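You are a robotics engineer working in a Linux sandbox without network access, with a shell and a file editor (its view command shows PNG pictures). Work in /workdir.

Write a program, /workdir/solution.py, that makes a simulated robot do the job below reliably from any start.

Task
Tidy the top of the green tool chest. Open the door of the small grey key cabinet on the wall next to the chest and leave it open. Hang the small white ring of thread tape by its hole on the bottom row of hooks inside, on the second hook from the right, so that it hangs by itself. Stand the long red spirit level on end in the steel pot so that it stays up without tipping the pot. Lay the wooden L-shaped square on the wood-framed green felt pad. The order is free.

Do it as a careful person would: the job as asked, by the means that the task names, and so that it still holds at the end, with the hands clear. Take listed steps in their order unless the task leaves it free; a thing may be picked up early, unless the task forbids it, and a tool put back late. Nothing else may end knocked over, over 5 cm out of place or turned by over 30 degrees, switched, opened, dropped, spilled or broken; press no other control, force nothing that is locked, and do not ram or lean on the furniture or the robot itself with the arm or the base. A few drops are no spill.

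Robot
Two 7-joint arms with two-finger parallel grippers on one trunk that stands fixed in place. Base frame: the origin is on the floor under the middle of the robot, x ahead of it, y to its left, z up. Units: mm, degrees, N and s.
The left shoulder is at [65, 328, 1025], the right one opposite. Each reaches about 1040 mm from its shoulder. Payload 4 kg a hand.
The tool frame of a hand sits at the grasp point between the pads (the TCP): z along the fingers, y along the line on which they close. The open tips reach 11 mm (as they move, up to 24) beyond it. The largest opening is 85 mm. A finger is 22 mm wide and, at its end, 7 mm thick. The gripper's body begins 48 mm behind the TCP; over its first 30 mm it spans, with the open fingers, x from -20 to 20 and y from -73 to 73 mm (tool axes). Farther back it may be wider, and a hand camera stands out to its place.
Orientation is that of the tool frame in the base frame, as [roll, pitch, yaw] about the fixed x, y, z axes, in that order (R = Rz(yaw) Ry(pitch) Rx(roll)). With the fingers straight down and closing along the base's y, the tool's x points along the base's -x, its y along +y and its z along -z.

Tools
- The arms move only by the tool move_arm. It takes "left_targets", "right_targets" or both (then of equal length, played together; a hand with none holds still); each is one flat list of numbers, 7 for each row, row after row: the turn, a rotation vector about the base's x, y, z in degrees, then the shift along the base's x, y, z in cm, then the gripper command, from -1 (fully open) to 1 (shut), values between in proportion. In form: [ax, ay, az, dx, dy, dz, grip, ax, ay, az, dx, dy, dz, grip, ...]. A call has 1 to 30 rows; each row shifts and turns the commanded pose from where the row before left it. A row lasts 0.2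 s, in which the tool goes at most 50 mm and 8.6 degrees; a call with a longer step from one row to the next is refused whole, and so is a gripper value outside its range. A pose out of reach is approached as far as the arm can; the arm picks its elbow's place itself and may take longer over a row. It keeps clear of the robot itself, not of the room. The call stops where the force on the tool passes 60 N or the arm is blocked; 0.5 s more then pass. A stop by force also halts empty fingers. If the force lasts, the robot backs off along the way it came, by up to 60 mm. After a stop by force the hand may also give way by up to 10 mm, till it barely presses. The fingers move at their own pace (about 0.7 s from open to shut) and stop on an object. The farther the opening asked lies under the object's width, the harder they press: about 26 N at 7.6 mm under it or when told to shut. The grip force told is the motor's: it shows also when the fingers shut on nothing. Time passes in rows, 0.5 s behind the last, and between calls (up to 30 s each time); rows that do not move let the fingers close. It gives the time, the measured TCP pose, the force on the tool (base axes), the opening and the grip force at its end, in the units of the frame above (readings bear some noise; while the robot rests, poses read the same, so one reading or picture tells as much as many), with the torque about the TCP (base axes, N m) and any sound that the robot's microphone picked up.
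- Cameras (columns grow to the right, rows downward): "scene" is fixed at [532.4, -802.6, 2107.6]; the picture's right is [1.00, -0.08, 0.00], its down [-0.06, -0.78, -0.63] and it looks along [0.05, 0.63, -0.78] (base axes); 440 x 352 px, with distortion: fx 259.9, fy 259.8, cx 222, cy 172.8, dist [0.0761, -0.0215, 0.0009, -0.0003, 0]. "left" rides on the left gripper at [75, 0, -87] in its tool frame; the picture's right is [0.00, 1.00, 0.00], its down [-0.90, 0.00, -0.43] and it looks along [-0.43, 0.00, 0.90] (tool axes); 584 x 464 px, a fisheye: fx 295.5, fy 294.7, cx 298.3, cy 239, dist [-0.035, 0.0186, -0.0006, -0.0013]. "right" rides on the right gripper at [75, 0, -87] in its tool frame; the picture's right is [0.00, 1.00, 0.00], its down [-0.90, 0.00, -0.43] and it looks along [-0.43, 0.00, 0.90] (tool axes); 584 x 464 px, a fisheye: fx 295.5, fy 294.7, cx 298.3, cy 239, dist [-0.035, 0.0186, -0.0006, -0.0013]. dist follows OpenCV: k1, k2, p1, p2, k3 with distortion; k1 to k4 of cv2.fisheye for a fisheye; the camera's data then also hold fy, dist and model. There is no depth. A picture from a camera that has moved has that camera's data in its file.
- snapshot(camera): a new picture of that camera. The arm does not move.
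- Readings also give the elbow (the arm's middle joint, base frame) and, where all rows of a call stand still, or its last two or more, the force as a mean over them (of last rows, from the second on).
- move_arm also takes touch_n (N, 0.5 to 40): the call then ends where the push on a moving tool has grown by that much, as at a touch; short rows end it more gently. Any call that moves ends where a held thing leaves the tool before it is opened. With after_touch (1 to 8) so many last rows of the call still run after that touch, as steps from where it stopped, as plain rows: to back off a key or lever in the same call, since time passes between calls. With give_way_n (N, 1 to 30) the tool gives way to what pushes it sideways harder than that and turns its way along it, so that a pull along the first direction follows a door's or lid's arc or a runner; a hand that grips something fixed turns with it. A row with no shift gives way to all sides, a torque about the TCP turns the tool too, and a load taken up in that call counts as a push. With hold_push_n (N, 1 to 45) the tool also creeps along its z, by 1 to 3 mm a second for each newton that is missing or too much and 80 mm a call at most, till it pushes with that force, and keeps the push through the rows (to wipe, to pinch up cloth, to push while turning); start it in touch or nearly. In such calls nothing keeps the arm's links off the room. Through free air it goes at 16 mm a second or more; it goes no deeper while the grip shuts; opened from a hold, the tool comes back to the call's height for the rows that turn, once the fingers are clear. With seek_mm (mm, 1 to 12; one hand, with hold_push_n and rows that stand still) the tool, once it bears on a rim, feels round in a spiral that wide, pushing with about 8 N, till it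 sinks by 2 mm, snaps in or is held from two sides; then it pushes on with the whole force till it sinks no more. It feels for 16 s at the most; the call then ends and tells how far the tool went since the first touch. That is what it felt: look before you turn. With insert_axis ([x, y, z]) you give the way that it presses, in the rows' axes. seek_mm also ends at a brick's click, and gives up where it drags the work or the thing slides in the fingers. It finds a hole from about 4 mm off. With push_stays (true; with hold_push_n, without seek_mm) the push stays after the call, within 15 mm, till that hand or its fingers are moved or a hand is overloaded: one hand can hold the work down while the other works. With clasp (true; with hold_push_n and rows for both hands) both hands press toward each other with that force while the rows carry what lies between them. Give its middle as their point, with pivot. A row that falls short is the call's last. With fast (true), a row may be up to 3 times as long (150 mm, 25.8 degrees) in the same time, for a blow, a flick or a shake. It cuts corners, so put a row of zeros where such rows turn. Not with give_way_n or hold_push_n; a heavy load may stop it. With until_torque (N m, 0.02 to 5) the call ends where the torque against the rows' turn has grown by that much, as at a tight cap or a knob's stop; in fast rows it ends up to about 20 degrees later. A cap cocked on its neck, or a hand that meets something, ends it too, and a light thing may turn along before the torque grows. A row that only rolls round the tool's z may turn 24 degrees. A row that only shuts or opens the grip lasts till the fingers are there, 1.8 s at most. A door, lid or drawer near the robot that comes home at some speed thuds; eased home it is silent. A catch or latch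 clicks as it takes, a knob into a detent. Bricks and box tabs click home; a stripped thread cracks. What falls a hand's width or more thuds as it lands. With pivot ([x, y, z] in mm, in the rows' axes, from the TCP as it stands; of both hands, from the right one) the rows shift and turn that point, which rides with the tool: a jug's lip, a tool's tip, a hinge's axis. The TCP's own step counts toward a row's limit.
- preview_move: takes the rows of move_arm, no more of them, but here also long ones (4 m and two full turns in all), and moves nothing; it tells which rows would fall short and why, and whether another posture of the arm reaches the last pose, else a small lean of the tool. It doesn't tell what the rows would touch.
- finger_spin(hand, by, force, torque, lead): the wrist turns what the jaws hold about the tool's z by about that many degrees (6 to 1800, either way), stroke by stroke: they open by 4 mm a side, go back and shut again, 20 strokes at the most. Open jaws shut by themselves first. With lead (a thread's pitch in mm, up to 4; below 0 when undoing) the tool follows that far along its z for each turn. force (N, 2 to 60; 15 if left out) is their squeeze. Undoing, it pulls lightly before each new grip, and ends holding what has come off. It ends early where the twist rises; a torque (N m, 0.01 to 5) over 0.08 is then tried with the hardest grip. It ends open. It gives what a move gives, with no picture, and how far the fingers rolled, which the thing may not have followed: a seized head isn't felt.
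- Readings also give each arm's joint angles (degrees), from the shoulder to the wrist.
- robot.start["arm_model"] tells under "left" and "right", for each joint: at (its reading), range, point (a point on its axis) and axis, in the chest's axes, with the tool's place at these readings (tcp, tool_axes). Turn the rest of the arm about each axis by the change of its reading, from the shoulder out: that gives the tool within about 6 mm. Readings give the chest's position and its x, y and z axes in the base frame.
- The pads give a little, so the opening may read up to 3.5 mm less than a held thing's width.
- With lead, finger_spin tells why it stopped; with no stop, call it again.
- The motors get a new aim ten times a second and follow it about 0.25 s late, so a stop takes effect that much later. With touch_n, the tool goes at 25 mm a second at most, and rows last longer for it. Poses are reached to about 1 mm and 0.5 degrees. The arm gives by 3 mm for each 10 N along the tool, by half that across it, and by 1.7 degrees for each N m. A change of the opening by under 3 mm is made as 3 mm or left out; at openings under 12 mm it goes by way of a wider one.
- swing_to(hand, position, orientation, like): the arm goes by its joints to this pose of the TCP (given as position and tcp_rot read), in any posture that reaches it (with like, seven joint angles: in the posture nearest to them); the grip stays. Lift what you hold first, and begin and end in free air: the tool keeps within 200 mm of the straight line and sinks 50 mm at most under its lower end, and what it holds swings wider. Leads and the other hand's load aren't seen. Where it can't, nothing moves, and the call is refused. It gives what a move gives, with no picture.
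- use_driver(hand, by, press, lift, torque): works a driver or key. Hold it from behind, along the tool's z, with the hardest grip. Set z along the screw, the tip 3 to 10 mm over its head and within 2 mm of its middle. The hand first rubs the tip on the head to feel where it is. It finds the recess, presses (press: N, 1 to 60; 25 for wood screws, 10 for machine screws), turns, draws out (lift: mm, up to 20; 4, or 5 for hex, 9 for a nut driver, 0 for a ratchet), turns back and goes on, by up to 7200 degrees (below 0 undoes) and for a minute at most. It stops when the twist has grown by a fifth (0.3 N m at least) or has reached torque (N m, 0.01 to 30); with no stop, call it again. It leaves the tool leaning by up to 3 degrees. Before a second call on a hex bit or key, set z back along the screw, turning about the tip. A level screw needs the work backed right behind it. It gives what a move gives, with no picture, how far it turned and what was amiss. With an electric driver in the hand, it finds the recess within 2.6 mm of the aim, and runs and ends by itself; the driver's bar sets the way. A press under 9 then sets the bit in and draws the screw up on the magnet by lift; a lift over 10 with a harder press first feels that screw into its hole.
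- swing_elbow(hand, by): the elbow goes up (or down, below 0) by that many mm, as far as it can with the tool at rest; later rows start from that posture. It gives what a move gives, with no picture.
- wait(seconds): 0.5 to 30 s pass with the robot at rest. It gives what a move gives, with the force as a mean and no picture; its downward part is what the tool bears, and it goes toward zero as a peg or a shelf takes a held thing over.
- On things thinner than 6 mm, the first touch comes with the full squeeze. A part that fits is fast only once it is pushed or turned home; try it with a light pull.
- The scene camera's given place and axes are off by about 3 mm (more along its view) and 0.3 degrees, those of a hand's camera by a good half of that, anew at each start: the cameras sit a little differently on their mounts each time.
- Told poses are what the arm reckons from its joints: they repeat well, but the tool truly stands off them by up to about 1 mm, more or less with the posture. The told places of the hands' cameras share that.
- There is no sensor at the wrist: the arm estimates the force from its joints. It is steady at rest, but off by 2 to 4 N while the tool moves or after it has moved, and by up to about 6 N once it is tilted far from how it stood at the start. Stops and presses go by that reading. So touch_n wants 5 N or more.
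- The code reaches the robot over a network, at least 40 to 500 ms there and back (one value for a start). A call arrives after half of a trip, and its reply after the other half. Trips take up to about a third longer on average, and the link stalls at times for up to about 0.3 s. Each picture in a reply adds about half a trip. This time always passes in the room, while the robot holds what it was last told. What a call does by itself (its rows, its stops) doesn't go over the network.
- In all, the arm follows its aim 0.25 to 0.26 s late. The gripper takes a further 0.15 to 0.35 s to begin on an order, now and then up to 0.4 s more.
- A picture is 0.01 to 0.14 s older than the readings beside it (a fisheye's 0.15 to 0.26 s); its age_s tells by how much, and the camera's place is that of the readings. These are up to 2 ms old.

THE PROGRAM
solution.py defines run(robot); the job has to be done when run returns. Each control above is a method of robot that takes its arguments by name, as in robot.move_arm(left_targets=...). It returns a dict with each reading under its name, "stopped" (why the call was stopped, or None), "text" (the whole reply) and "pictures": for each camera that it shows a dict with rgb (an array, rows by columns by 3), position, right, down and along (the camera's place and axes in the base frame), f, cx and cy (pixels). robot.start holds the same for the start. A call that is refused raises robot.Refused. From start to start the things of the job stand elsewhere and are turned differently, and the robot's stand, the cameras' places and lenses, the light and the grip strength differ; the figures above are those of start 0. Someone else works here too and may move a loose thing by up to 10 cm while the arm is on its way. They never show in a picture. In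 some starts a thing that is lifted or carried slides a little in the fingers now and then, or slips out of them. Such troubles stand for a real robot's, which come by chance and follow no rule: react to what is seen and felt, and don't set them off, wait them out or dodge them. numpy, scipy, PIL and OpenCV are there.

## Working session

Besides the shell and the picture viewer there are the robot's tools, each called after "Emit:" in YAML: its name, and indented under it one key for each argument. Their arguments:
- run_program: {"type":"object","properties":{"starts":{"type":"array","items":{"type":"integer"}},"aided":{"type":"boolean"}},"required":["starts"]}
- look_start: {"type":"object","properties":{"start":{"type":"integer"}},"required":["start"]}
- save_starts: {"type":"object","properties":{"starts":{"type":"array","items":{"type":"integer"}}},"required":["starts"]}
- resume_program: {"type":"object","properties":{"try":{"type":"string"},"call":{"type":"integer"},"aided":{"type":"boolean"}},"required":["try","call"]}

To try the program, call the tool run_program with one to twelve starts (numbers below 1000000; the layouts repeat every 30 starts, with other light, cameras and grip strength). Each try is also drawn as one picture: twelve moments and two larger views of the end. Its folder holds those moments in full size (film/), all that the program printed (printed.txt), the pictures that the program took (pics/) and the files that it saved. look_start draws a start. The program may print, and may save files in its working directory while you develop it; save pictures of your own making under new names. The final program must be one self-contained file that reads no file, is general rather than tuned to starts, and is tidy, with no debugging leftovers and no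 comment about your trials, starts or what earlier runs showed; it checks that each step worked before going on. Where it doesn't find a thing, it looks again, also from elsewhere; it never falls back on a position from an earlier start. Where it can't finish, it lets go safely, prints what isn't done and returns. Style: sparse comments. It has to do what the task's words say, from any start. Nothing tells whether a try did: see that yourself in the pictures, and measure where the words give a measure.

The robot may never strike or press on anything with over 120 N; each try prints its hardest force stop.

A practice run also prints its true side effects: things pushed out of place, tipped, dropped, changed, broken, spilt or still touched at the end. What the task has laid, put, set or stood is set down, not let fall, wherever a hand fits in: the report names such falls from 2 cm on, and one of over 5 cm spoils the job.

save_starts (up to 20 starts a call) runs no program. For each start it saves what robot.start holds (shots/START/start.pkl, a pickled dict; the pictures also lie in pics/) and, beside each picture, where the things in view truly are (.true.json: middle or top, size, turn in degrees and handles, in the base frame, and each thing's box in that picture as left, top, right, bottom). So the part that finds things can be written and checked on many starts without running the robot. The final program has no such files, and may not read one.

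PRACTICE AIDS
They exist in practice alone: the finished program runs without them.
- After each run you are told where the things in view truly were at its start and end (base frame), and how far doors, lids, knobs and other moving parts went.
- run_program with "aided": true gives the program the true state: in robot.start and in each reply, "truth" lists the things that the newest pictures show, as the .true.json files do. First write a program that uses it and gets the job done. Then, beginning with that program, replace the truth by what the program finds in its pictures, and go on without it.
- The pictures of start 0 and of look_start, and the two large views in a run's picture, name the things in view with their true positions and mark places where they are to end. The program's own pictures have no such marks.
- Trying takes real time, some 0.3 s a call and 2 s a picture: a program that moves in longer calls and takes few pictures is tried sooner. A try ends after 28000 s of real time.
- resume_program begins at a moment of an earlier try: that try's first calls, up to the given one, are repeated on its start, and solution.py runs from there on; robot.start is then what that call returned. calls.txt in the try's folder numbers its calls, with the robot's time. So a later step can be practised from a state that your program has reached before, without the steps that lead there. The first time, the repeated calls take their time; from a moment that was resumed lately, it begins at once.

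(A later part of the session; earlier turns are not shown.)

```bash
cd /workdir && cat src/f_scene.py src/g_handling.py
```

```text
class Thing:
    """A loose thing: how it looks, where it is, and how it sits in the hand while it is held."""

    def __init__(self, name, shape, likeness, yaws, least, balls=(), rests=(np.eye(3),)):
        self.name, self.shape, self.likeness, self.yaws, self.least = name, shape, likeness, yaws, least
        self.balls, self.rests = np.array(balls, float), rests
        self.pose = self.grip = self.grasp = self.rest = None
        self.placed = False

    def balls_at(self, T):
        return np.column_stack([apply(T, self.balls[:, :3]), self.balls[:, 3]])

    def accepts(self, found):
        return found.share > 0.66 and found.count >= self.least


def loose_things():
    legs = [(a, -45, 0, 17) for a in np.linspace(-48, 48, 7)] + [(-45, a, 0, 17) for a in np.linspace(-30, 48, 6)]
    return [Thing("level", LEVEL, red, np.arange(0, 180, 2), 45,
                  [(x, y, 0, 15) for x in np.linspace(-213, 213, 19) for y in (-14, 14)],
                  [turn([1, 0, 0], a) for a in (90, 0, 180, 270)]),
            Thing("pot", POT, steel_line, [0], 28),
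            Thing("pad", PAD, wood, np.arange(0, 180, 4), 55),
            Thing("square", SQUARE, wood, np.arange(0, 360, 5), 60, legs),
            Thing("tape", TAPE, white, [0], 35, [(x, y, 0, 10) for x, y in circle(18.5, 10)])]


class Scene(Mover):
    """Keeps track of the chest, the key cabinet and the loose things by looking at them."""

    def __init__(self, robot):
        super().__init__(robot)
        self.things = loose_things()
        self.level, self.pot, self.pad, self.square, self.tape = self.things
        self.chest = self.cabinet = self.door = None
        for arm in self.arms:
            view = View(robot.start["pictures"][arm.name])
            found = fit(FINGERS, arm.tcp, [view], (5, 5, 5, 0, 0, 0), axes=arm.tcp[:3, :3], spans=(7, 5, 3, 2, 1, 1))
            if found.share > 0.5:
                arm.lens_error = apply(inv(arm.tcp), found.pose[:3, 3])

    def view(self, picture, arm=None):
        view = View(picture, self.solids["trunk"])
        for each in self.arms:
            balls = each.balls(loaded=False)
            view.blockers += ball_solids(balls[:len(LINKS) - 2] if each is arm else balls)
        if arm:
            view.blockers += hand_solids(arm.tcp, arm.opening)
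            view.eye -= arm.tcp[:3, :3] @ arm.lens_error
        return view

    def picture(self, arm):
        self.read(self.robot.wait(seconds=0.5))
        return self.view(self.robot.snapshot(camera=arm.name)["pictures"][arm.name], arm)

    def hiding(self, *but):
        """The solids of the things, which may hide others."""
        return [solid for thing in self.things if thing.pose is not None and thing not in but
                for solid in thing.shape.solids(thing.pose)]

    def put(self, thing, T):
        thing.pose = T
        self.solids[thing.name] = [] if T is None or thing.grip is not None else thing.shape.solids(T)

    def set_chest(self, T):
        self.chest = T
        body, *rim = CHEST.solids(T)
        self.solids["mat"] = [body]
        self.solids["chest"] = rim + [Solid(T, *box) for box in CHEST_HANDLES]
        self.solids["room"] = [Solid(T, *box) for box in SURROUNDINGS]
        self.set_cabinet(T @ pose(p=CABINET_FROM_CHEST))

    def set_cabinet(self, T):
        self.cabinet = T
        hooks = [Solid(T, (41, 69), (y - 2, y + 2), (z - 21, z + 2)) for z in RAILS for y in HOOKS]
        self.solids["hook"] = [hooks.pop(TARGET_HOOK)]
        self.solids["case"] = hooks + [Solid(T, *box) for box in CASE_WALLS + [((68, 80), (-298, 0), (-178, 180))]]
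        self.work_zones = [Solid(T, (-360, 80), (-450, 110), (-280, 300)),
                           Solid(self.chest, (-400, 470), (-240, 380), (-100, 700))]
        self.set_door(self.door)

    def leaf_pose(self, angle):
        return self.cabinet @ flat_pose(0, 0, 0, -angle)

    def door_solids(self, angle):
        T = self.leaf_pose(angle)
        return {"leaf": LEAF.solids(T) + [Solid(T, *LOCK_BOX)], "knob": [Solid(T, *KNOB_BOX)]}

    def set_door(self, angle):
        self.door = angle
        self.solids.update(self.door_solids(angle or 0))
        self.solids["door doubt"] = [Solid(self.cabinet, (-70, 80), (-330, 30), (-210, 210))] if angle is None else []

    def plan_look(self, target, eyes, arms=None, above=14, rolls=(0, 35, -35, 75, -75), wanted=None):
        """A plan to bring a free hand's camera to one of the (place, cost) with a clear view of the target."""
        wanted = np.atleast_2d(target if wanted is None else wanted)
        strokes = []
        for arm in arms or [arm for arm in self.arms if not arm.load]:
            space = self.present_space(arm)
            walls = self.solids["leaf"] + self.solids["room"]
            if space.other is not None:
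                walls = walls + ball_solids(self.other(arm).balls(loaded=False))
            for eye, cost in eyes:
                if any(solid.blocks(eye, wanted, 10).any() for solid in walls):
                    continue
                for roll in rolls:
                    R = tool_axes(target - eye, UP) @ turn(UP, roll) @ turn([0, 1, 0], CAMERA_PITCH - above)
                    T = pose(R, eye - R @ CAMERA)
                    strokes.append(Stroke(arm, T, [(T, space)], cost + abs(roll) / 5 + 15 * arm.settled))
        return best_strokes(strokes)

    def look(self, target, eyes, **options):
        """The view from one of the eyes, or None if no hand gets there."""
        plan = self.plan_look(target, eyes, **options)
        return plan and self.picture(self.travel(plan))

    def chest_views(self):
        """One view after another of the chest's top, from its middle, from either end and from closer by."""
        for x, y, reach in ((0, 0, 500), (200, 60, 380), (-190, 60, 380), (170, -90, 330), (-170, -90, 330), (0, 110, 330)):
            eyes = [(apply(self.chest, (x + dx, y + dy, reach + dz)), (abs(dx) + dy - 130) / 12 + abs(dz) / 8)
                    for dx in (0, -90, 90) for dy in (130, 220, 320) for dz in (0, -70)]
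            view = self.look(apply(self.chest, (x, y, 0)), eyes, above=17)
            if view:
                yield view

    def survey(self):
        pictures = self.robot.start["pictures"]
        views = [self.view(pictures["scene"])] + [self.view(pictures[arm.name], arm) for arm in self.arms]
        chest, sure = find_chest(views)
        for arm in sorted(self.arms, key=lambda a: np.linalg.norm(a.tcp[:3, 3] - chest[:3, 3])):
            if not sure:
                self.move(arm, pose(turn([0, 1, 0], -35) @ arm.tcp[:3, :3], arm.tcp[:3, 3] + [0, 0, 130]))
                views.append(self.picture(arm))
                chest, sure = find_chest(views)
        if not sure:
            raise Trouble("the tool chest was not found")
        self.set_chest(chest)
        self.solids["clutter"] = [Solid(chest, (-345, 345), (-235, 235), (0, 140))]
        views = []
        for view in self.chest_views():
            views.append(view)
            self.set_chest(fit(CHEST, self.chest, views, (15, 15, 0, 0, 0, 2), self.hiding(), spans=(25, 15, 8, 5, 3)).pose)
            for thing in self.things:
                self.search(thing, views)
            if all(thing.pose is not None for thing in self.things):
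                break
        self.solids["clutter"] = find_clutter(self.chest, views, self.hiding())

    def search(self, thing, views):
        if thing.pose is None:
            found = find_on_chest(thing, self.chest, views, self.hiding())
            if thing.accepts(found):
                self.put(thing, found.pose)
        return thing.pose is not None

    def update(self, view):
        """Follows the things that lie on the mat; gives those that the view shows for sure."""
        shown = []
        for thing in self.things:
            if thing.placed or thing.grip is not None:
                continue
            if thing.pose is not None:
                others = self.hiding(thing)
                found = fit(thing.shape, thing.pose, [view], (10, 10, 0.5, 0, 0, 5 * (len(thing.yaws) > 1)), others)
                if thing.accepts(found):
                    self.put(thing, found.pose)
                    shown.append(thing)
                if found.share > 0.5 or len(thing.shape.showing(thing.pose, view, others)[0]) < thing.least:
                    continue
                thing.pose = None
            if self.search(thing, [view]):
                shown.append(thing)
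        return shown

    def locate(self, *things):
        """Looks for those of the things whose place isn't known."""
        views = []
        spots = self.chest_views()
        while missing := [thing for thing in things if thing.pose is None]:
            views.append(next(spots, None))
            if views[-1] is None:
                raise Trouble(f"the {missing[0].name} was not found")
            self.update(views[-1])
            for thing in missing:
                self.search(thing, views)

    def cabinet_views(self):
        """One view after another of the key cabinet's front."""
        for y, z in ((-170, 20), (-260, -60), (-90, 90)):
            eyes = [(apply(self.cabinet, (x, y + dy, z + dz)), abs(x + 370) / 10 + abs(dy) / 8 + abs(dz) / 10)
                    for x in (-370, -440, -310) for dy in (0, -70, 70) for dz in (0, -80)]
            view = self.look(apply(self.cabinet, (0, -150, 0)), eyes, above=15)
            if view:
                yield view

    def find_cabinet(self):
        views = []
        for view in self.cabinet_views():
            views.append(view)
            found = max((fit(SHUT_CABINET, self.cabinet @ pose(p=(0, y, z)), views, (12, 20, 20, 0, 0, 0.4),
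                             axes=self.cabinet[:3, :3], spans=(25, 15, 8, 5, 3, 2))
                         for y in range(-120, 121, 40) for z in (-40, 0, 40)), key=lambda f: f.merit)
            if found.share > 0.5 and found.count > 60:
                self.door = 0
                return self.set_cabinet(found.pose)
        raise Trouble("the key cabinet was not found")

    def measure_door(self, view):
        """The door's angle as the view shows it, or None."""
        fits = []
        for angle in range(0, 110, 3):
            _, _, offsets, strong = find_edges(LEAF, self.leaf_pose(angle), view, self.solids["room"], 8)
            fits.append((strong * np.exp(-(offsets / 4) ** 2)).sum() ** 2 / (len(strong) + 1))
        T = self.leaf_pose(3 * int(np.argmax(fits)))
        found = fit(LEAF, T, [view], (1, 1, 1, 0, 0, 5), spans=(10, 6, 4, 3))
        if found.share > 0.55 and found.count > 35:
            return -gap(self.cabinet, found.pose)[1][2]
        return None

    def measure_hooks(self, view):
        found = fit(HOOK_RAILS, self.cabinet, [view], (4, 4, 3, 0, 0, 0.3), self.hiding() + self.solids["leaf"],
                    self.cabinet[:3, :3], (7, 5, 3, 2, 1.5, 1))
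        good = found.share > 0.55 and found.count > 60
        if good:
            self.set_cabinet(found.pose)
        return good


# A way to hold a thing: its pose in the tool frame, a sideways lean of the hand, and the width gripped.
Grasp = namedtuple("Grasp", "grip lean width cost")


def grasp_at(T, point, heading, tilt, width, cost, lean=0):
    """A grasp, down to the mat, of the thing at T; the fingers tilt toward the heading and close across it."""
    R = turn(UP, heading) @ turn([0, 1, 0], -tilt) @ np.diag([1.0, -1, -1])
    side = -1 if tilt < 0 else 1
    corner = R @ [-11 * side, 0, finger_reach(width)]
    lowest = np.r_[point[:2], MAT + 2] - turn(UP, heading)[:, 0] * side * 11 * (1 - abs(tilt) / 45)
    return Grasp(inv(pose(R, lowest - corner)) @ T, lean, width, cost)


def heading_of(direction):
    return np.degrees(np.arctan2(direction[1], direction[0]))


def clear_width(grasp):
    return min(grasp.width + 32, OPEN)


class Handler(Scene):
    """Picks things up and sets them down."""

    def read(self, reply):
        stopped = super().read(reply)
        for arm in self.arms:
            if arm.load and arm.opening < arm.load.grasp.width - 9:
                thing = self.unload(arm)
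                self.put(thing, None)
                raise Trouble(f"the {thing.name} slipped out of the fingers")
        return stopped

    def unload(self, arm):
        thing, arm.load = arm.load, None
        thing.grip = None
        self.put(thing, thing.pose)
        return thing

    def pick_stroke(self, arm, thing, grasp):
        T = thing.pose @ inv(grasp.grip)
        T = pose(turn(np.cross(T[:3, 1], UP), grasp.lean) @ T[:3, :3], T[:3, 3] + UP * abs(grasp.lean) / 4)
        opened = self.space(arm, clear_width(grasp), touch=["mat"])
        shut = self.space(arm, grasp.width, touch=["mat"], **{thing.name: []})
        return Stroke(arm, shifted(T, 75 * unit(UP - T[:3, 2])), [(T, opened), (shifted(T, 60 * UP), shut)],
                      grasp.cost, grasp=grasp)

    def plan_pick(self, thing, groups, onward):
        """The pick that, together with the best onward stroke, costs least. A group's grasps share their sequel."""
        picks = [best_strokes([self.pick_stroke(arm, thing, grasp) for grasp in group])
                 for arm in self.arms for group in groups]
        best, least = None, np.inf
        for pick in sorted(filter(None, picks), key=lambda plan: plan.cost):
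            if pick.cost + 25 > least:
                break
            grasp = pick.stroke.grasp
            solids, self.solids = self.solids, {**self.solids, thing.name: []}
            sequel = best_strokes(onward(pick.stroke.arm, grasp.grip, grasp.width), pick.last, CARRY_COST)
            self.solids = solids
            total = pick.cost + (sequel.cost if sequel else 1e4)
            if total < least:
                best, least = pick, total
        if not best:
            raise Trouble(f"no hand reaches the {thing.name}")
        return best

    def confirm(self, view, thing, mm):
        """Looks whether the thing still lies where it was last seen."""
        before = thing.pose
        if thing not in self.update(view):
            self.put(thing, None)
            raise Trouble(f"the {thing.name} is no longer where it was")
        if not close(before, thing.pose, mm, 10):
            raise Trouble(f"the {thing.name} has moved")

    def take(self, thing, grasps, onward):
        """The arm that holds the thing, after picking it up if need be."""
        if thing.grip is not None:
            return next(arm for arm in self.arms if arm.load is thing)
        self.locate(thing)
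        plan = self.plan_pick(thing, grasps(), onward)
        arm, grasp = plan.stroke.arm, plan.stroke.grasp
        self.grip(arm, clear_width(grasp))
        self.travel(plan)
        self.confirm(self.picture(arm), thing, 20)
        above, at, lifted = self.pick_stroke(arm, thing, grasp).check()
        try:
            self.move(arm, above)
            self.move(arm, at, touch_n=10)
            self.confirm(self.picture(arm), thing, 6)
            self.grip(arm, 0)
            if abs(arm.opening - grasp.width + 1.5) > 5:
                raise Trouble(f"the fingers missed the {thing.name}")
        except Trouble:
            self.grip(arm, clear_width(grasp))
            self.follow(arm, above)
            raise
        arm.load, thing.grasp, thing.grip = thing, grasp, grasp.grip
        thing.rest = pose(thing.pose[:3, :3], (0, 0, thing.pose[2, 3]))
        self.put(thing, arm.tcp @ grasp.grip)
        self.move(arm, lifted, mm=10)
        self.measure_grip(arm, [self.picture(arm)])
        return arm

    def measure_grip(self, arm, views, side_play=0.5):
        """Finds how the load sits in the fingers, between which it can slide and swivel."""
        thing = arm.load
        axes = arm.tcp[:3, :3]

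        def attempt(shift, swivel):
            T = arm.tcp @ pose(turn([0, 1, 0], swivel), shift) @ thing.grip
            return fit(thing.shape, T, views, (6, side_play, 6, 0.4, 6, 0.4), axes=axes, spans=(8, 5, 3, 2, 1.5))

        found = attempt((0, 0, 0), 0)
        if found.share < 0.75:
            found = max([found] + [attempt((x, 0, z), swivel) for x in (-14, 0, 14) for z in (-10, 0, 10)
                                   for swivel in (-20, 0, 20)], key=lambda f: f.merit)
        if found.share < 0.45 or found.count < 25:
            raise Trouble(f"the {thing.name} can't be made out in the hand")
        thing.pose, thing.grip = found.pose, inv(arm.tcp) @ found.pose

    def carry(self, arm, onward):
        """Takes the load to the beginning of the best onward stroke."""
        thing = arm.load
        plan = best_strokes(onward(arm, thing.grip, thing.grasp.width), weight=CARRY_COST)
        if not plan:
            self.set_aside(arm)
            raise Trouble(f"the {thing.name} has to be taken another way")
        self.travel(plan)
        return plan.stroke

    def place_stroke(self, arm, thing, grip, width, T, height, touch, cost=0.0, **notes):
        """Lowers the thing from `height` to T, lets go and draws back."""
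        at = T @ inv(grip)
        loaded = self.space(arm, width, thing.balls_at(grip), touch)
        opened = self.space(arm, min(width + 32, OPEN), touch=touch)
        back = -at[:3, 2] if thing is self.level and T[2, 0] ** 2 > 0.5 else unit(UP - at[:3, 2])
        return Stroke(arm, shifted(at, height * UP), [(at, loaded), (shifted(at, 80 * back), opened)], cost, **notes)

    def lower(self, arm, at):
        """Goes down until the load bears, which is expected at the given pose."""
        if arm.tcp[2, 3] > at[2, 3] + 8:
            self.move(arm, shifted(at, 6 * UP), touch_n=9)
        for _ in range(3):
            touched = self.follow(arm, shifted(at, -10 * UP), mm=1, touch_n=5)
            if arm.tcp[2, 3] < at[2, 3] + 3:
                break
        if not touched or not close(arm.tcp, at, 9):
            raise Trouble(f"the {arm.load.name} did not come to bear")

    def release(self, arm, back, width=None):
        thing = self.unload(arm)
        self.grip(arm, width or clear_width(thing.grasp))
        self.move(arm, back, mm=12)

    def set_aside(self, arm):
        """Puts the load down on a free part of the mat."""
        thing = arm.load
        others = [solid for name, group in self.solids.items() if name != "mat" for solid in group]
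        strokes = []
        for x, y in grid_points(self.chest, (-240, 241), (-120, 161), 0, 40).reshape(-1, 3)[:, :2]:
            for yaw in range(0, 360, 30):
                T = flat_pose(x, y, 0, yaw) @ thing.rest
                balls = thing.balls_at(T)
                room = spare(balls[None, :, :3], balls[:, 3], others)[0]
                if room > 8:
                    strokes.append(self.place_stroke(arm, thing, thing.grip, thing.grasp.width, T, 60, ["mat"],
                                                     max(40 - room, 0) + self.rng.uniform(0, 40)))
        plan = best_strokes(strokes)
        if not plan:
            raise Trouble(f"there is no room to put the {thing.name} down")
        self.travel(plan)
        _, at, back = plan.stroke.check()
        self.lower(arm, at)
        self.release(arm, back)
```

```bash
cd /workdir && cat src/h_job.py; cat dev/mock.py; cat dev/common.py
```

```text
class Job(Handler):
    def door_strokes(self, arm, goal, cost):
        """Ways to take the knob between level pads, in which it can swivel, and to lead it round to the goal."""
        angles = np.linspace(self.door, goal, int(abs(goal - self.door) / 5) + 2)
        spaces = [self.space(arm, 34, touch=["knob"], **self.door_solids(angle)) for angle in angles]
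        before, after = (self.space(arm, 62, touch=["knob"], **self.door_solids(angle)) for angle in angles[[0, -1]])
        for first_slant, last_slant, side in product((0, -15, 20, 40), (45, 25, 65), (1, -1)):
            arc = [self.leaf_pose(angle) @ pose(turn(UP, slant) @ tool_axes([1, 0, 0], [0, side, 0]), KNOB) @ pose(p=-9 * UP)
                   for angle, slant in zip(angles, np.linspace(first_slant, last_slant, len(angles)))]
            legs = [(arc[0], before), *zip(arc[1:], spaces[1:]), (arc[-1] @ pose(p=-70 * UP), after)]
            yield Stroke(arm, arc[0] @ pose(p=-70 * UP), legs, cost + abs(first_slant) / 5 + abs(last_slant - 40) / 5)

    def pull_door(self):
        plan = best_strokes([stroke for arm in self.arms for goal, cost in ((98, 0), (88, 20))
                             for stroke in self.door_strokes(arm, goal, cost)])
        if not plan:
            raise Trouble("no hand can lead the door round")
        arm = plan.stroke.arm
        self.grip(arm, 62)
        self.travel(plan)
        before, at, *arc, _ = plan.stroke.check()
        try:
            self.move(arm, before)
            self.move(arm, at, touch_n=10)
            self.grip(arm, 0)
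            if abs(arm.opening - 33) > 6:
                raise Trouble("the fingers missed the knob")
            self.follow(arm, *arc, mm=12)
        finally:
            knob = apply(inv(self.cabinet) @ arm.tcp, 9 * UP)
            if arm.opening > 20:
                self.set_door(max((heading_of(KNOB) - heading_of(knob) + 180) % 360 - 180, 0))
            self.grip(arm, 62)
            self.follow(arm, arm.tcp @ pose(p=-70 * UP), mm=15)

    def open_door(self):
        if self.door is None:
            self.find_cabinet()
        if self.door < 80:
            self.pull_door()
        for view in self.cabinet_views():
            angle = self.measure_door(view)
            if angle is not None:
                self.set_door(angle)
                if angle < 80:
                    raise Trouble("the door is not wide open")
                if self.measure_hooks(view):
                    return
        raise Trouble("the open cabinet can't be made out")

    def tape_grasps(self):
        T = self.tape.pose
        return [[grasp_at(T, T[:3, 3], heading, tilt, 54, cost) for heading in range(0, 360, 15)]
                for tilt, cost in ((35, 0), (28, 2), (42, 3), (20, 5), (10, 9), (48, 10))]

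    def hang_stroke(self, arm, grip, width, R):
        """Leads the ring, turned by R, level over the hook's tip, lowers it, and draws the open fingers back."""
        y, z = HOOKS[TARGET_HOOK], RAILS[0]
        first, near, over, down = (self.cabinet @ pose(R, (x, y, z + dz)) @ inv(grip)
                                   for x, dz in ((-45, -15), (18, -15), (53, -15), (53, -21)))
        loaded = self.space(arm, width, self.tape.balls_at(grip), ["hook"])
        opened = self.space(arm, 66, touch=["hook"])
        return Stroke(arm, first, [(near, loaded), (over, loaded), (down, loaded), (first, opened)], turned=R)

    def hang_strokes(self, arm, grip, width):
        facing = turn([0, 1, 0], -90) @ turn(UP, -heading_of(grip[2, :3] + 1e-6))
        return [self.hang_stroke(arm, grip, width, turn([1, 0, 0], roll) @ facing) for roll in range(0, 360, 20)]

    def hang_tape(self):
        tape = self.tape
        if not self.door or self.door < 80:
            raise Trouble("the door is not open")
        arm = self.take(tape, self.tape_grasps, self.hang_strokes)
        R = self.carry(arm, self.hang_strokes).turned
        for _ in range(4):
            grip = tape.grip
            view = self.picture(arm)
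            self.measure_grip(arm, [view])
            self.measure_hooks(view)
            first, near, over, down, _ = self.hang_stroke(arm, tape.grip, 54, R).check()
            if close(arm.tcp, near, 2.5, 3):
                break
            self.move(arm, near, mm=12)
        try:
            self.move(arm, near, over, mm=3, touch_n=6)
        except Trouble:
            self.follow(arm, near, first)
            raise
        self.follow(arm, down, mm=1, touch_n=6)
        self.release(arm, shifted(arm.tcp, gap(over, first)[0]), 66)
        tape.placed = True
        self.check_tape(self.picture(arm))

    def check_tape(self, view):
        tape = self.tape
        hanging = self.cabinet @ pose(turn([0, 1, 0], -90), (54, HOOKS[TARGET_HOOK], RAILS[0] - 24))
        found = fit(TAPE, hanging, [view], (6, 5, 5, 0, 12, 12), axes=self.cabinet[:3, :3])
        tape.placed = found.share > 0.5 and found.count >= tape.least and close(found.pose, hanging, 14)
        self.put(tape, found.pose if tape.placed else None)
        if not tape.placed:
            raise Trouble("the tape does not hang on its hook")

    def square_grasps(self):
        T = self.square.pose
        groups = []
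        for along, across in ((0, 1), (1, 0)):
            for way, tilt, out in product((1, -1), (0, 20, 35, 45, 55, -20, -35), (0, 25)):
                point = T[:3, 3] + T[:3, along] * out - T[:3, across] * 45
                groups.append([grasp_at(T, point, heading_of(way * T[:3, along]), tilt, 30,
                                        abs(tilt - 15) / 5 + out / 4)])
        return groups

    def lay_stroke(self, arm, grip, width, yaw):
        corners = SQUARE.edges[:, 0] @ turn(UP, yaw).T
        x, y, _ = -(corners.min(0) + corners.max(0)) / 2
        return self.place_stroke(arm, self.square, grip, width, self.pad.pose @ flat_pose(x, y, 18, yaw), 55, ["pad"],
                                 20 * abs(np.sin(np.radians(2 * yaw))), yaw=yaw)

    def lay_strokes(self, arm, grip, width):
        return [self.lay_stroke(arm, grip, width, yaw) for yaw in range(0, 360, 15)]

    def lay_square(self):
        square, pad = self.square, self.pad
        self.locate(pad)
        arm = self.take(square, self.square_grasps, self.lay_strokes)
        yaw = self.carry(arm, self.lay_strokes).yaw
        view = self.picture(arm)
        self.measure_grip(arm, [view])
        self.confirm(view, pad, 20)
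        above, at, back = self.lay_stroke(arm, square.grip, 30, yaw).check()
        self.move(arm, above)
        self.lower(arm, at)
        self.release(arm, back)
        square.placed = True
        self.check_square(self.picture(arm))

    def check_square(self, view):
        square = self.square
        found = fit(SQUARE, square.pose, [view], (8, 8, 3, 2, 2, 5), self.hiding(square, self.pad))
        x, y, z = np.abs(apply(inv(self.pad.pose) @ found.pose, SQUARE.edges[:, 0])).max(0)
        square.placed = found.share > 0.45 and found.count > 40 and x < 98 and y < 73 and z < 33
        self.put(square, found.pose if square.placed else None)
        if not square.placed:
            raise Trouble("the square does not lie on the pad")

    def level_grasps(self):
        T = self.level.pose
        on_edge = abs(T[2, 1]) > 0.7
        spots = [(0, 22)] if on_edge else [(42, 52), (-42, 52)]
        return [[grasp_at(T, apply(T, (x, 0, 0)), heading_of(way * T[:3, 0]), tilt, width,
                          abs(tilt) / 3 + 2 * abs(lean), lean) for lean in (0, 6, -6, 12, -12, 18, -18)]
                for (x, width), way, tilt in product(spots, (1, -1), (0, 14, -14, -28))]

    def stand_stroke(self, arm, grip, width, R):
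        T = pose(R, np.r_[self.pot.pose[:2, 3], MAT + POT_FLOOR + 225])
        return self.place_stroke(arm, self.level, grip, width, T, 130 - POT_FLOOR + 22, ["pot", "mat"], turned=R)

    def stand_strokes(self, arm, grip, width):
        return [self.stand_stroke(arm, grip, width, turn(UP, yaw) @ turn([0, 1, 0], end))
                for yaw in range(0, 360, 20) for end in (90, -90)]

    def watch_pot(self, arm):
        """Brings the free hand's camera to where it sees the pot's mouth and the flat of the level above it."""
        mouth = apply(self.pot.pose, 65 * UP)
        flat = self.level.pose[:3, 2]
        eyes = []
        for heading, rise, distance in product(range(0, 360, 20), (25, 40), (300, 400, 520, 650)):
            way = turn(UP, heading) @ turn([0, 1, 0], -rise)[:, 0]
            slant = 1 - abs(turn(UP, heading)[:, 0] @ flat)
            eyes.append((mouth + distance * way, 30 * slant + (distance - 300) / 10 + (40 - rise) / 3))
        plan = self.plan_look(mouth + 90 * UP, eyes, [self.other(arm)], above=17, rolls=(0, 30, -30),
                              wanted=[mouth, mouth + 60 * UP])
        if not plan:
            raise Trouble("the free hand can't get a view of the pot")
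        watcher = self.travel(plan)
        watcher.settled = True
        return watcher

    def stand_level(self):
        level, pot = self.level, self.pot
        self.locate(pot)
        arm = self.take(level, self.level_grasps, self.stand_strokes)
        R = self.carry(arm, self.stand_strokes).turned
        self.measure_grip(arm, [self.picture(arm)])
        watcher = self.watch_pot(arm)
        for _ in range(5):
            view = self.picture(watcher)
            self.measure_grip(arm, [view], 2)
            self.confirm(view, pot, 40)
            above, at, back = self.stand_stroke(arm, level.grip, level.grasp.width, R).check()
            foot = apply(level.grip, -225 * np.sign(R[2, 0]) * np.eye(3)[0])
            if np.linalg.norm(apply(arm.tcp, foot) - apply(above, foot)) < 1.8 and close(arm.tcp, above, 8, 1):
                break
            self.move(arm, above, mm=12, degrees=2)
        try:
            self.move(arm, shifted(above, -16 * UP), mm=8)
            if self.follow(arm, shifted(above, -36 * UP), mm=1.5, touch_n=6):
                raise Trouble("the level met the pot's rim")
            self.lower(arm, at)
        except Trouble:
            if arm.load:
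                self.follow(arm, above, mm=12)
            raise
        self.release(arm, back)
        level.placed = True
        self.check_level(self.picture(watcher))

    def check_level(self, view):
        level, pot = self.level, self.pot
        found = fit(POT, pot.pose, [view], (6, 6, 0.5, 0, 0, 0), self.hiding(pot))
        upright = found.share > 0.5
        starts = [pose(turn(level.pose[:3, 1], a) @ level.pose[:3, :3], level.pose[:3, 3]) for a in (0, 5, -5)]
        found = max((fit(LEVEL, T, [view], (12, 12, 2, 5, 5, 5), self.hiding(level), spans=(30, 15, 8, 5, 3)) for T in starts),
                    key=lambda f: f.merit)
        level.placed = upright and found.share > 0.5 and found.count >= level.least and abs(found.pose[2, 0]) > 0.96
        self.put(level, found.pose if level.placed else None)
        if not level.placed:
            raise Trouble("the level does not stand in the pot")

    def attempt(self, step, tries):
        for _ in range(tries):
            try:
                step()
                return True
            except (Trouble, self.robot.Refused) as trouble:
                print(f"{step.__name__}: {trouble}")
        return False

    def free_hands(self):
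        for arm in self.arms:
            if arm.load:
                self.set_aside(arm)

    def withdraw(self):
        for arm in self.arms:
            self.park(arm)

    def run(self):
        steps = {"open the key cabinet": self.open_door, "hang up the tape": self.hang_tape,
                 "lay the square on the pad": self.lay_square, "stand the level in the pot": self.stand_level}
        if self.attempt(self.survey, 2):
            for name in 2 * list(steps):
                if name in steps and self.attempt(steps[name], 4):
                    del steps[name]
                self.attempt(self.free_hands, 3)
            self.attempt(self.withdraw, 2)
        print("Not done: " + "; ".join(steps) if steps else "The job is done.")


def run(robot):
    Job(robot).run()
"""Kinematic mock: perfect perception, real planning. usage: mock.py starts... [-v] [-m seed (move things)]"""
exec(open('/workdir/dev/common.py').read())
VERB='-v' in sys.argv
class Refused(Exception): pass
class Robot:
    Refused=Refused
    def __init__(s,n):
        s.start=start(n); s.job=None; s.calls=0; s.t=0; s.open={'left':85.,'right':85.}; s.least={}
        s.q={a:np.array(s.start[a+'_joint angles']) for a in ('left','right')}
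    def reply(s,stopped=None):
        s.calls+=1; r={'stopped':stopped}
        for a in s.job.arms:
            T=a.kin.forward(s.q[a.name]); r[a.name+'_joint angles']=s.q[a.name]; r[a.name+'_position']=T[:3,3]
            r[a.name+'_tcp_rot']=Rotation.from_matrix(T[:3,:3]).as_euler('xyz',degrees=True); r[a.name+'_opening']=s.open[a.name]
        return r
    def wait(s,seconds): s.t+=seconds; return s.reply()
    def swing_to(s,hand,position,orientation,like):
        s.t+=1+.045*np.abs(s.q[hand]-like).max(); s.q[hand]=np.array(like); return s.reply()
    def move_arm(s,left_targets=None,right_targets=None,touch_n=None):
        a=s.job.arms[left_targets is None]; rows=np.reshape(left_targets or right_targets,(-1,7)); T=a.kin.forward(s.q[a.name])
        w=(1-rows[0,6])/2*85; stop=None
        s.open[a.name]=w if w>0 else s.job.expect
        for r in rows:
            T=pose(Rotation.from_rotvec(r[:3],degrees=True).as_matrix()@T[:3,:3],T[:3,3]+10*r[3:6]); s.t+=.2
            s.q[a.name]=a.kin.track(s.q[a.name],T)[0][0]
            if touch_n==5 and T[2,3]<s.job.floor: stop='touch'; break
        return s.reply(stop)
class Mock(Job):
    def __init__(s,r,n):
        r.job=s; s.n=n; super().__init__(r); s.expect=33; s.log=[]
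    def picture(s,arm): s.robot.t+=.8; return None
    def survey(s):
        s.set_chest(true_room(s.n)@pose(p=(-391,-559,960))); P=true_poses(s.n)
        s.solids['clutter']=[Solid(s.chest,(-345,345),(-235,235),(0,140))]
        g=s.chest_views(); s.look=lambda *a,**k: Job.look(s,*a,**k) or (Job.plan_look(s,*a,**k) and True)
        assert next(g,None), 'no chest view'
        if '-m' in sys.argv:
            rng=np.random.default_rng(int(sys.argv[sys.argv.index('-m')+1])*100+s.n); th={t.name:t for t in s.things}
            ham=[Solid(s.chest,(-290,28),(-198,-82),(0,32))]
            for k in rng.permutation(list(P)):
                for _ in range(30):
                    a=rng.uniform(0,360); T=shifted(P[k],turn(UP,a)[:,0]*rng.uniform(40,100)); T[:3,:3]=turn(UP,rng.uniform(-25,25))@T[:3,:3]
                    pts=apply(T,th[k].shape.edges[:,0]); pts[:,2]=968; L=apply(inv(s.chest),pts)
                    if abs(L[:,0]).max()<330 and abs(L[:,1]).max()<218 and min(so.distance(pts).min() for so in ham+[x for j in P if j!=k for x in th[j].shape.solids(P[j])])>12: P[k]=T; break
        for t in s.things: s.put(t,P[t.name])
        s.solids['clutter']=[Solid(s.chest,(-290,28),(-198,-82),(0,32))]
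    def find_cabinet(s): assert next(s.cabinet_views(),None); s.door=0; s.set_cabinet(s.cabinet)
    def measure_door(s,v): return s.door
    def measure_hooks(s,v): return True
    def measure_grip(s,*a): pass
    def confirm(s,*a): pass
    def check_tape(s,v): pass
    check_square=check_level=check_tape
    def lower(s,arm,at): s.floor=at[2,3]; super().lower(arm,at)
    def plan_pick(s,thing,*a):
        t=time.time(); p=super().plan_pick(thing,*a); g=p.stroke.grasp; s.expect=g.width
        z=(thing.pose@inv(g.grip))[:3,:3]
        s.log.append(f'{thing.name}[t{np.degrees(np.arcsin(z[2,0])):.0f} l{g.lean} {time.time()-t:.0f}s]'); return p
    def travel(s,plan):
        who=sys._getframe(1).f_code.co_name; t=s.robot.t
        a=super().travel(plan); s.log.append(f'{who[:4]}:{a.name[0]}{plan.cost:.0f}' + (f'({s.robot.t-t:.0f}s)' if VERB else '')); return a
    def park(s,arm,*a):
        q=arm.q; super().park(arm,*a)
        if (q!=arm.q).any(): s.log.append('P'+arm.name[0])
    def set_aside(s,arm): s.log.append('ASIDE'); super().set_aside(arm)
if __name__=='__main__':
    args=sys.argv[1:]
    if '-m' in args: del args[args.index('-m'):args.index('-m')+2]
    for n in [int(a) for a in args if a[0]!='-']:
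        t=time.time(); r=Robot(n); j=Mock(r,n); print(n,end=' '); j.run(); print('    ',' '.join(j.log),f'| calls {r.calls} sim {r.t:.0f} cpu {time.time()-t:.0f}',flush=True)
import sys,pickle,json,os,glob,time
for _f in sorted(glob.glob('/workdir/src/*.py')): exec(compile(open(_f).read(),_f,'exec'))
np.set_printoptions(precision=1,suppress=True,linewidth=170)
def start(s): return pickle.load(open(f'/workdir/shots/{s%30}/start.pkl','rb'))
def truth(s):
    T={}
    for c in ['scene','left','right']:
        for t in json.load(open(f'/workdir/shots/{s%30}/pics/000_{c}.true.json'))['things']: T.setdefault(t['name'],t)
    return T
def true_room(s):
    k=truth(s)['key cabinet door']; p=np.array(k['pivot']); d=np.array(k['centre'])-p
    yaw=round((np.degrees(np.arctan2(d[1],d[0]))+87)/45)*45
    R=turn(UP,yaw); r=R.T@p; r=np.array([np.round((r[0]-40)/50)*50+40,np.round((r[1]+21)/50)*50-21,0])
    return pose(R,R@r)
NAMES={'tape':'thread tape','level':'spirit level','pot':'stick pot','square':'clamping square','pad':'felted display panel'}
def true_poses(s):
    T=truth(s); out={}
    for k,n in NAMES.items():
        if n in T: out[k]=flat_pose(*T[n]['centre'],T[n]['yaw'])
    if 'tape' not in out: out['tape']=true_room(s)@pose(p=(-180,-439,968))
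    out['level']=out['level']@pose(turn([1,0,0],90))
    return out
def pic(f):
    f=f if f.startswith('/') else '/workdir/runs/'+f
    f=f.replace('.png','')
    d=json.load(open(f+'.json')); d['rgb']=cv2.imread(f+'.png')[:,:,::-1].copy(); return d
CAM=pose(np.column_stack([[0,1,0],unit([-.9026,0,-.4305]),unit([-.4305,0,.9026])]),[75,0,-87])
_cal={}
def hview(f,width=85):
    p=pic(f); v=View(p); v.raw=p['rgb']; v.tcp=v.pose@inv(CAM)
    if v.fisheye:
        f0=f if f.startswith('/') else '/workdir/runs/'+f
        f0=os.path.dirname(f0)+'/000_'+('left' if 'left' in os.path.basename(f0) else 'right')
        if f0 not in _cal and os.path.exists(f0+'.png'):
            u=View(pic(f0)); t=u.pose@inv(CAM)
            _cal[f0]=apply(inv(t),fit(FINGERS,t,[u],(5,5,5,0,0,0),axes=t[:3,:3],spans=(5,4,3,2,1,1))[0][:3,3])
        v.pose[:3,3]-=v.tcp[:3,:3]@_cal.get(f0,np.zeros(3))
        v.blockers=hand_solids(v.tcp,width)
    return v
def save(name,im): cv2.imwrite(f'/workdir/pics/{name}.png',np.clip(im,0,255).astype(np.uint8)[...,::-1] if im.ndim==3 else np.clip(im,0,255).astype(np.uint8))
def rgb_at(v,P):
    uv=v.project(P); return np.stack([sample(v.rgb[...,k],uv) for k in range(3)],-1)
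def ortho(v,F,o,du,dv,nu,nv):
    return rgb_at(v,apply(F,np.array(o,float)+np.arange(nu)[None,:,None]*np.array(du,float)+np.arange(nv)[:,None,None]*np.array(dv,float)))
def grid(ims,cols):
    ims=list(ims)
    while len(ims)%cols: ims.append(np.zeros_like(ims[0]))
    return np.vstack([np.hstack(ims[i:i+cols]) for i in range(0,len(ims),cols)])
def overlay(v,items,k=1.5,gain=1.0,solids=(),crop=None):
    im=cv2.resize(np.clip(v.rgb*gain,0,255).astype(np.uint8),None,fx=k,fy=k,interpolation=cv2.INTER_CUBIC)
    for shape,T in items:
        P,n,f,ok=find_edges(shape,T,v,solids,2)
        if not len(P): continue
        for uv,o,d in zip(v.project(P),ok,f):
            cv2.circle(im,tuple(np.round((uv+.5)*k-.5).astype(int)),1,(0,255,0) if o and abs(d)<1.3 else (0,160,255) if o else (255,0,255),-1)
    if crop is not None:
        c=(v.project(crop[0])*k).astype(int); w,h=crop[1:]
        im=np.pad(im,((2000,2000),(2000,2000),(0,0)))[c[1]-h//2+2000:c[1]+h//2+2000,c[0]-w//2+2000:c[0]+w//2+2000]
    return im
```

```bash
cd /workdir; cat dev/explore_lib.py | head -100; ls runs; cat shots/0/pics/*scene*.true.json | head -80
```

```text
def box(frame, x, y, z):
    lo, hi = np.array([x, y, z], float).T
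    return inv(frame @ pose(p=(lo + hi) / 2)), (hi - lo) / 2

def room_boxes(room):
    I=np.eye(4)
    return [box(room,(80,400),(-1000,2000),(0,3000)), box(room,(-3000,200),(-1200,-850),(0,3000)),
      box(room,(-50,80),(-305,5),(1280,1680)), box(room,(-110,80),(135,505),(1240,1720)),
      box(room,(-800,-40),(-800,-300),(0,975)), box(room,(-2000,-880),(-850,-300),(0,1850)),
      box(room,(-750,-100),(-720,-340),(0,1095)), box(room,(-3000,200),(860,1200),(0,3000)),
      box(I,(-110,10),(-60,60),(0,1500)), box(I,(-130,80),(-110,110),(1470,1640)), box(I,(-150,150),(-450,450),(0,745))]

HAND=np.array([[0,45,-5,18],[0,-45,-5,18],[0,50,-50,28],[0,-50,-50,28],[0,0,-70,35],[0,0,-110,50],[75,0,-100,35],[40,0,-120,30]],float)
def spheres(K,q):
    P,A,R,p=K.chain(q)
    C=[];r=[]
    for a,b,ts,rad in [(1,3,(.3,.5,.7,.85),50),(3,3,(0,),65),(3,5,(.25,.5,.75),48),(5,5,(0,),58),(5,6,(.35,.7,1),44)]:
        for t in ts: C.append(P[:,a]*(1-t)+P[:,b]*t); r.append(rad)
    C=np.concatenate([np.stack(C,1),p[:,None]+HAND[:,:3]@R.transpose(0,2,1)],1)
    return C,np.r_[r,HAND[:,3]]
def clearance(K,q,boxes,other=None):
    C,r=spheres(K,q); best=np.full(len(C),1e9)
    for T,h in boxes:
        d=np.abs(apply(T,C))-h
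        best=np.minimum(best,(np.linalg.norm(np.maximum(d,0),axis=2)+np.minimum(d.max(2),0)-r).min(1))
    if other is not None:
        best=np.minimum(best,(np.linalg.norm(C[:,:,None]-other[0][0],axis=3)-r[:,None]-other[1]).min((1,2)))
    return best

class X:
    def __init__(s,robot,room):
        s.r=robot; s.last=robot.start; d=robot.start
        chest=pose(np.array(d['chest axes']).T,d['chest position'])
        s.K={h:Kinematics(d['arm_model'][h],chest) for h in ('left','right')}
        s.boxes=room_boxes(room); s.room=room; s.g={'left':-1,'right':-1}; s.rng=np.random.default_rng(0)
    def q(s,h): return np.array(s.last[h+'_joint angles'])
    def T(s,h): return pose(Rotation.from_euler('xyz',s.last[h+'_tcp_rot'],degrees=True).as_matrix(),s.last[h+'_position'])
    def clear(s,h,q):
        o='left' if h=='right' else 'right'
        return clearance(s.K[h],q,s.boxes,spheres(s.K[o],s.q(o)))
    def edge(s,h,a,b):
        n=int(np.abs(b-a).max()/3)+2
        return s.clear(h,np.linspace(a,b,n)).min()
    def swing(s,h,q,depth=0):
        try: s.swing0(h,q)
        except s.r.Refused:
            print('refused')
            if depth>3: raise
            s.swing(h,(s.q(h)+q)/2,depth+1); s.swing(h,q,depth+1)
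    def swing0(s,h,q):
        T=s.K[h].forward(q); t=s.last['t']
        s.last=s.r.swing_to(hand=h,position=T[:3,3].tolist(),orientation=Rotation.from_matrix(T[:3,:3]).as_euler('xyz',degrees=True).tolist(),like=q.tolist())
        0 and print('swing',h,np.round(q),'->',np.round(s.q(h)),round(s.last['t']-t,1),s.last['stopped'])
    def goto(s,h,T):
        K=s.K[h]; Q=K.postures(T,72); 
        if not len(Q): print('no ik'); return False
        c=s.clear(h,Q); ok=(c>10)&(K.margin(Q)>5); Q=Q[ok]; c=c[ok]
        if not len(Q): print('no clear ik'); return False
        q0=s.q(h); order=np.argsort(np.linalg.norm(Q-q0,axis=1)-np.minimum(c,80))
        lim=min(10,s.clear(h,q0)[0]-1)
        path=None
        for i in order[:30]:
            if s.edge(h,q0,Q[i])>lim: path=[Q[i]]; break
        if path is None:
            for k in range(3000):
                g=Q[order[s.rng.integers(min(20,len(Q)))]]; v=np.clip((q0+g)/2+s.rng.normal(0,35,7),K.low+5,K.high-5)
                if s.clear(h,v)[0]>30 and s.edge(h,q0,v)>lim and s.edge(h,v,g)>lim: path=[v,g]; break
        if path is None: print('no path'); return False
        for g in path:
            a=s.q(h); n=int(np.ceil(np.abs(g-a).max()/50))
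            for k in range(1,n+1): s.swing(h,a+(g-a)*k/n)
        return True
    def line(s,h,T,grip=None,mm=40,deg=7,**kw):
        if grip is not None: s.g[h]=grip
        A=s.T(h); rows=[]
        for B in between(A,T,mm,deg):
            d,r=gap(A,B); rows+= [*r,*(d/10),s.g[h]]; A=B
        t=s.last['t']
        s.last=s.r.move_arm(**{h+'_targets':[float(v) for v in rows]},**kw)
        d,r=gap(s.T(h),T)
        print('line',h,len(rows)//7,'err',d.round(1),r.round(1),np.round(s.q(h)),round(s.last['t']-t,1),s.last['stopped'],'F',s.last[h+'_wrist_force'],'open',s.last[h+'_opening'],list(s.last.get('pictures',{})))
    def grip(s,h,g):
        s.g[h]=g; s.last=s.r.move_arm(**{h+'_targets':[0,0,0,0,0,0,g]}); print('grip',g,s.last[h+'_opening'],s.last[h+'_grip_force'],s.last[h+'_wrist_force'])
    def campose(s,eye,target,up=UP):
        eye=apply(s.room,eye); target=apply(s.room,target)
        Rc=tool_axes(target-eye,s.room[:3,:3]@np.array(up,float))
        R=Rc@turn([0,1,0],25.5)
        return pose(R,eye-R@np.array([75,0,-87.]))
    def look(s,h,eye,target,up=UP):
        print('look',h,eye,target)
        if s.goto(h,s.campose(eye,target,up)):
            s.r.wait(seconds=0.5)
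            return s.r.snapshot(camera=h)['pictures'][h]

def true_room(st):
    k=[t for t in st['truth'] if t['name']=='key cabinet door'][0]; p=np.array(k['pivot']); d=np.array(k['centre'])-p
    yaw=round((np.degrees(np.arctan2(d[1],d[0]))+87)/45)*45
    return flat_pose(p[0],p[1],0,yaw)
002_start1
004_start0
005_start0
006_start0
007_start0
008_start0
009_start0
010_start0
011_start0
012_start0
013_start1
013_start14
013_start19
013_start27
013_start4
013_start7
{"time_s": 0.0, "things": [{"name": "key cabinet door", "centre": [791.0, 196.0, 1480.0], "handles": [[841.0, 100.0, 1444.0]], "moves": "turns", "axis": [0.0, 0.0, -1.0], "pivot": [680.0, 296.0, 1480.0], "now": 0.0, "shut_open": [0.0, 105.0], "box": [235, 25, 307, 128]}, {"name": "thread tape", "centre": [863.0, -141.0, 968.0], "size": [54.0, 54.0, 16.0], "yaw": 45.0, "tilt": 0, "foot_top_z": [960.0, 976.0], "box": [272, 204, 282, 215]}, {"name": "spirit level", "centre": [718.0, -428.0, 986.0], "size": [450.0, 22.0, 52.0], "yaw": 45.0, "tilt": 0, "foot_top_z": [960.0, 1012.0], "box": [222, 226, 290, 317]}, {"name": "stick pot", "centre": [750.0, -190.0, 1025.0], "size": [70.0, 67.0, 130.0], "yaw": 99.0, "tilt": 0, "foot_top_z": [960.0, 1090.0], "box": [249, 199, 267, 226]}, {"name": "clamping square", "centre": [610.0, -379.0, 969.0], "size": [120.0, 120.0, 18.0], "yaw": 170.0, "tilt": 0, "foot_top_z": [960.0, 978.0], "box": [219, 244, 246, 275]}, {"name": "felted display panel", "centre": [969.0, -219.0, 969.0], "size": [180.0, 130.0, 18.0], "yaw": 45.0, "tilt": 0, "foot_top_z": [960.0, 978.0], "box": [280, 202, 324, 244]}, {"name": "first aid cabinet door", "centre": [416.0, 486.0, 1480.0], "handles": [[488.0, 369.0, 1434.0]], "moves": "turns", "axis": [0.0, 0.0, -1.0], "pivot": [284.0, 607.0, 1480.0], "now":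 0.0, "shut_open": [0.0, 105.0], "box": [143, -9, 208, 105]}, {"name": "top tool cabinet drawer", "centre": [729.0, -305.0, 872.0], "handles": [[614.0, -190.0, 912.0]], "moves": "slides", "axis": [-0.71, 0.71, 0.0], "now": 0.0, "shut_open": [0.0, 375.0], "box": [186, 189, 265, 272]}]}
```

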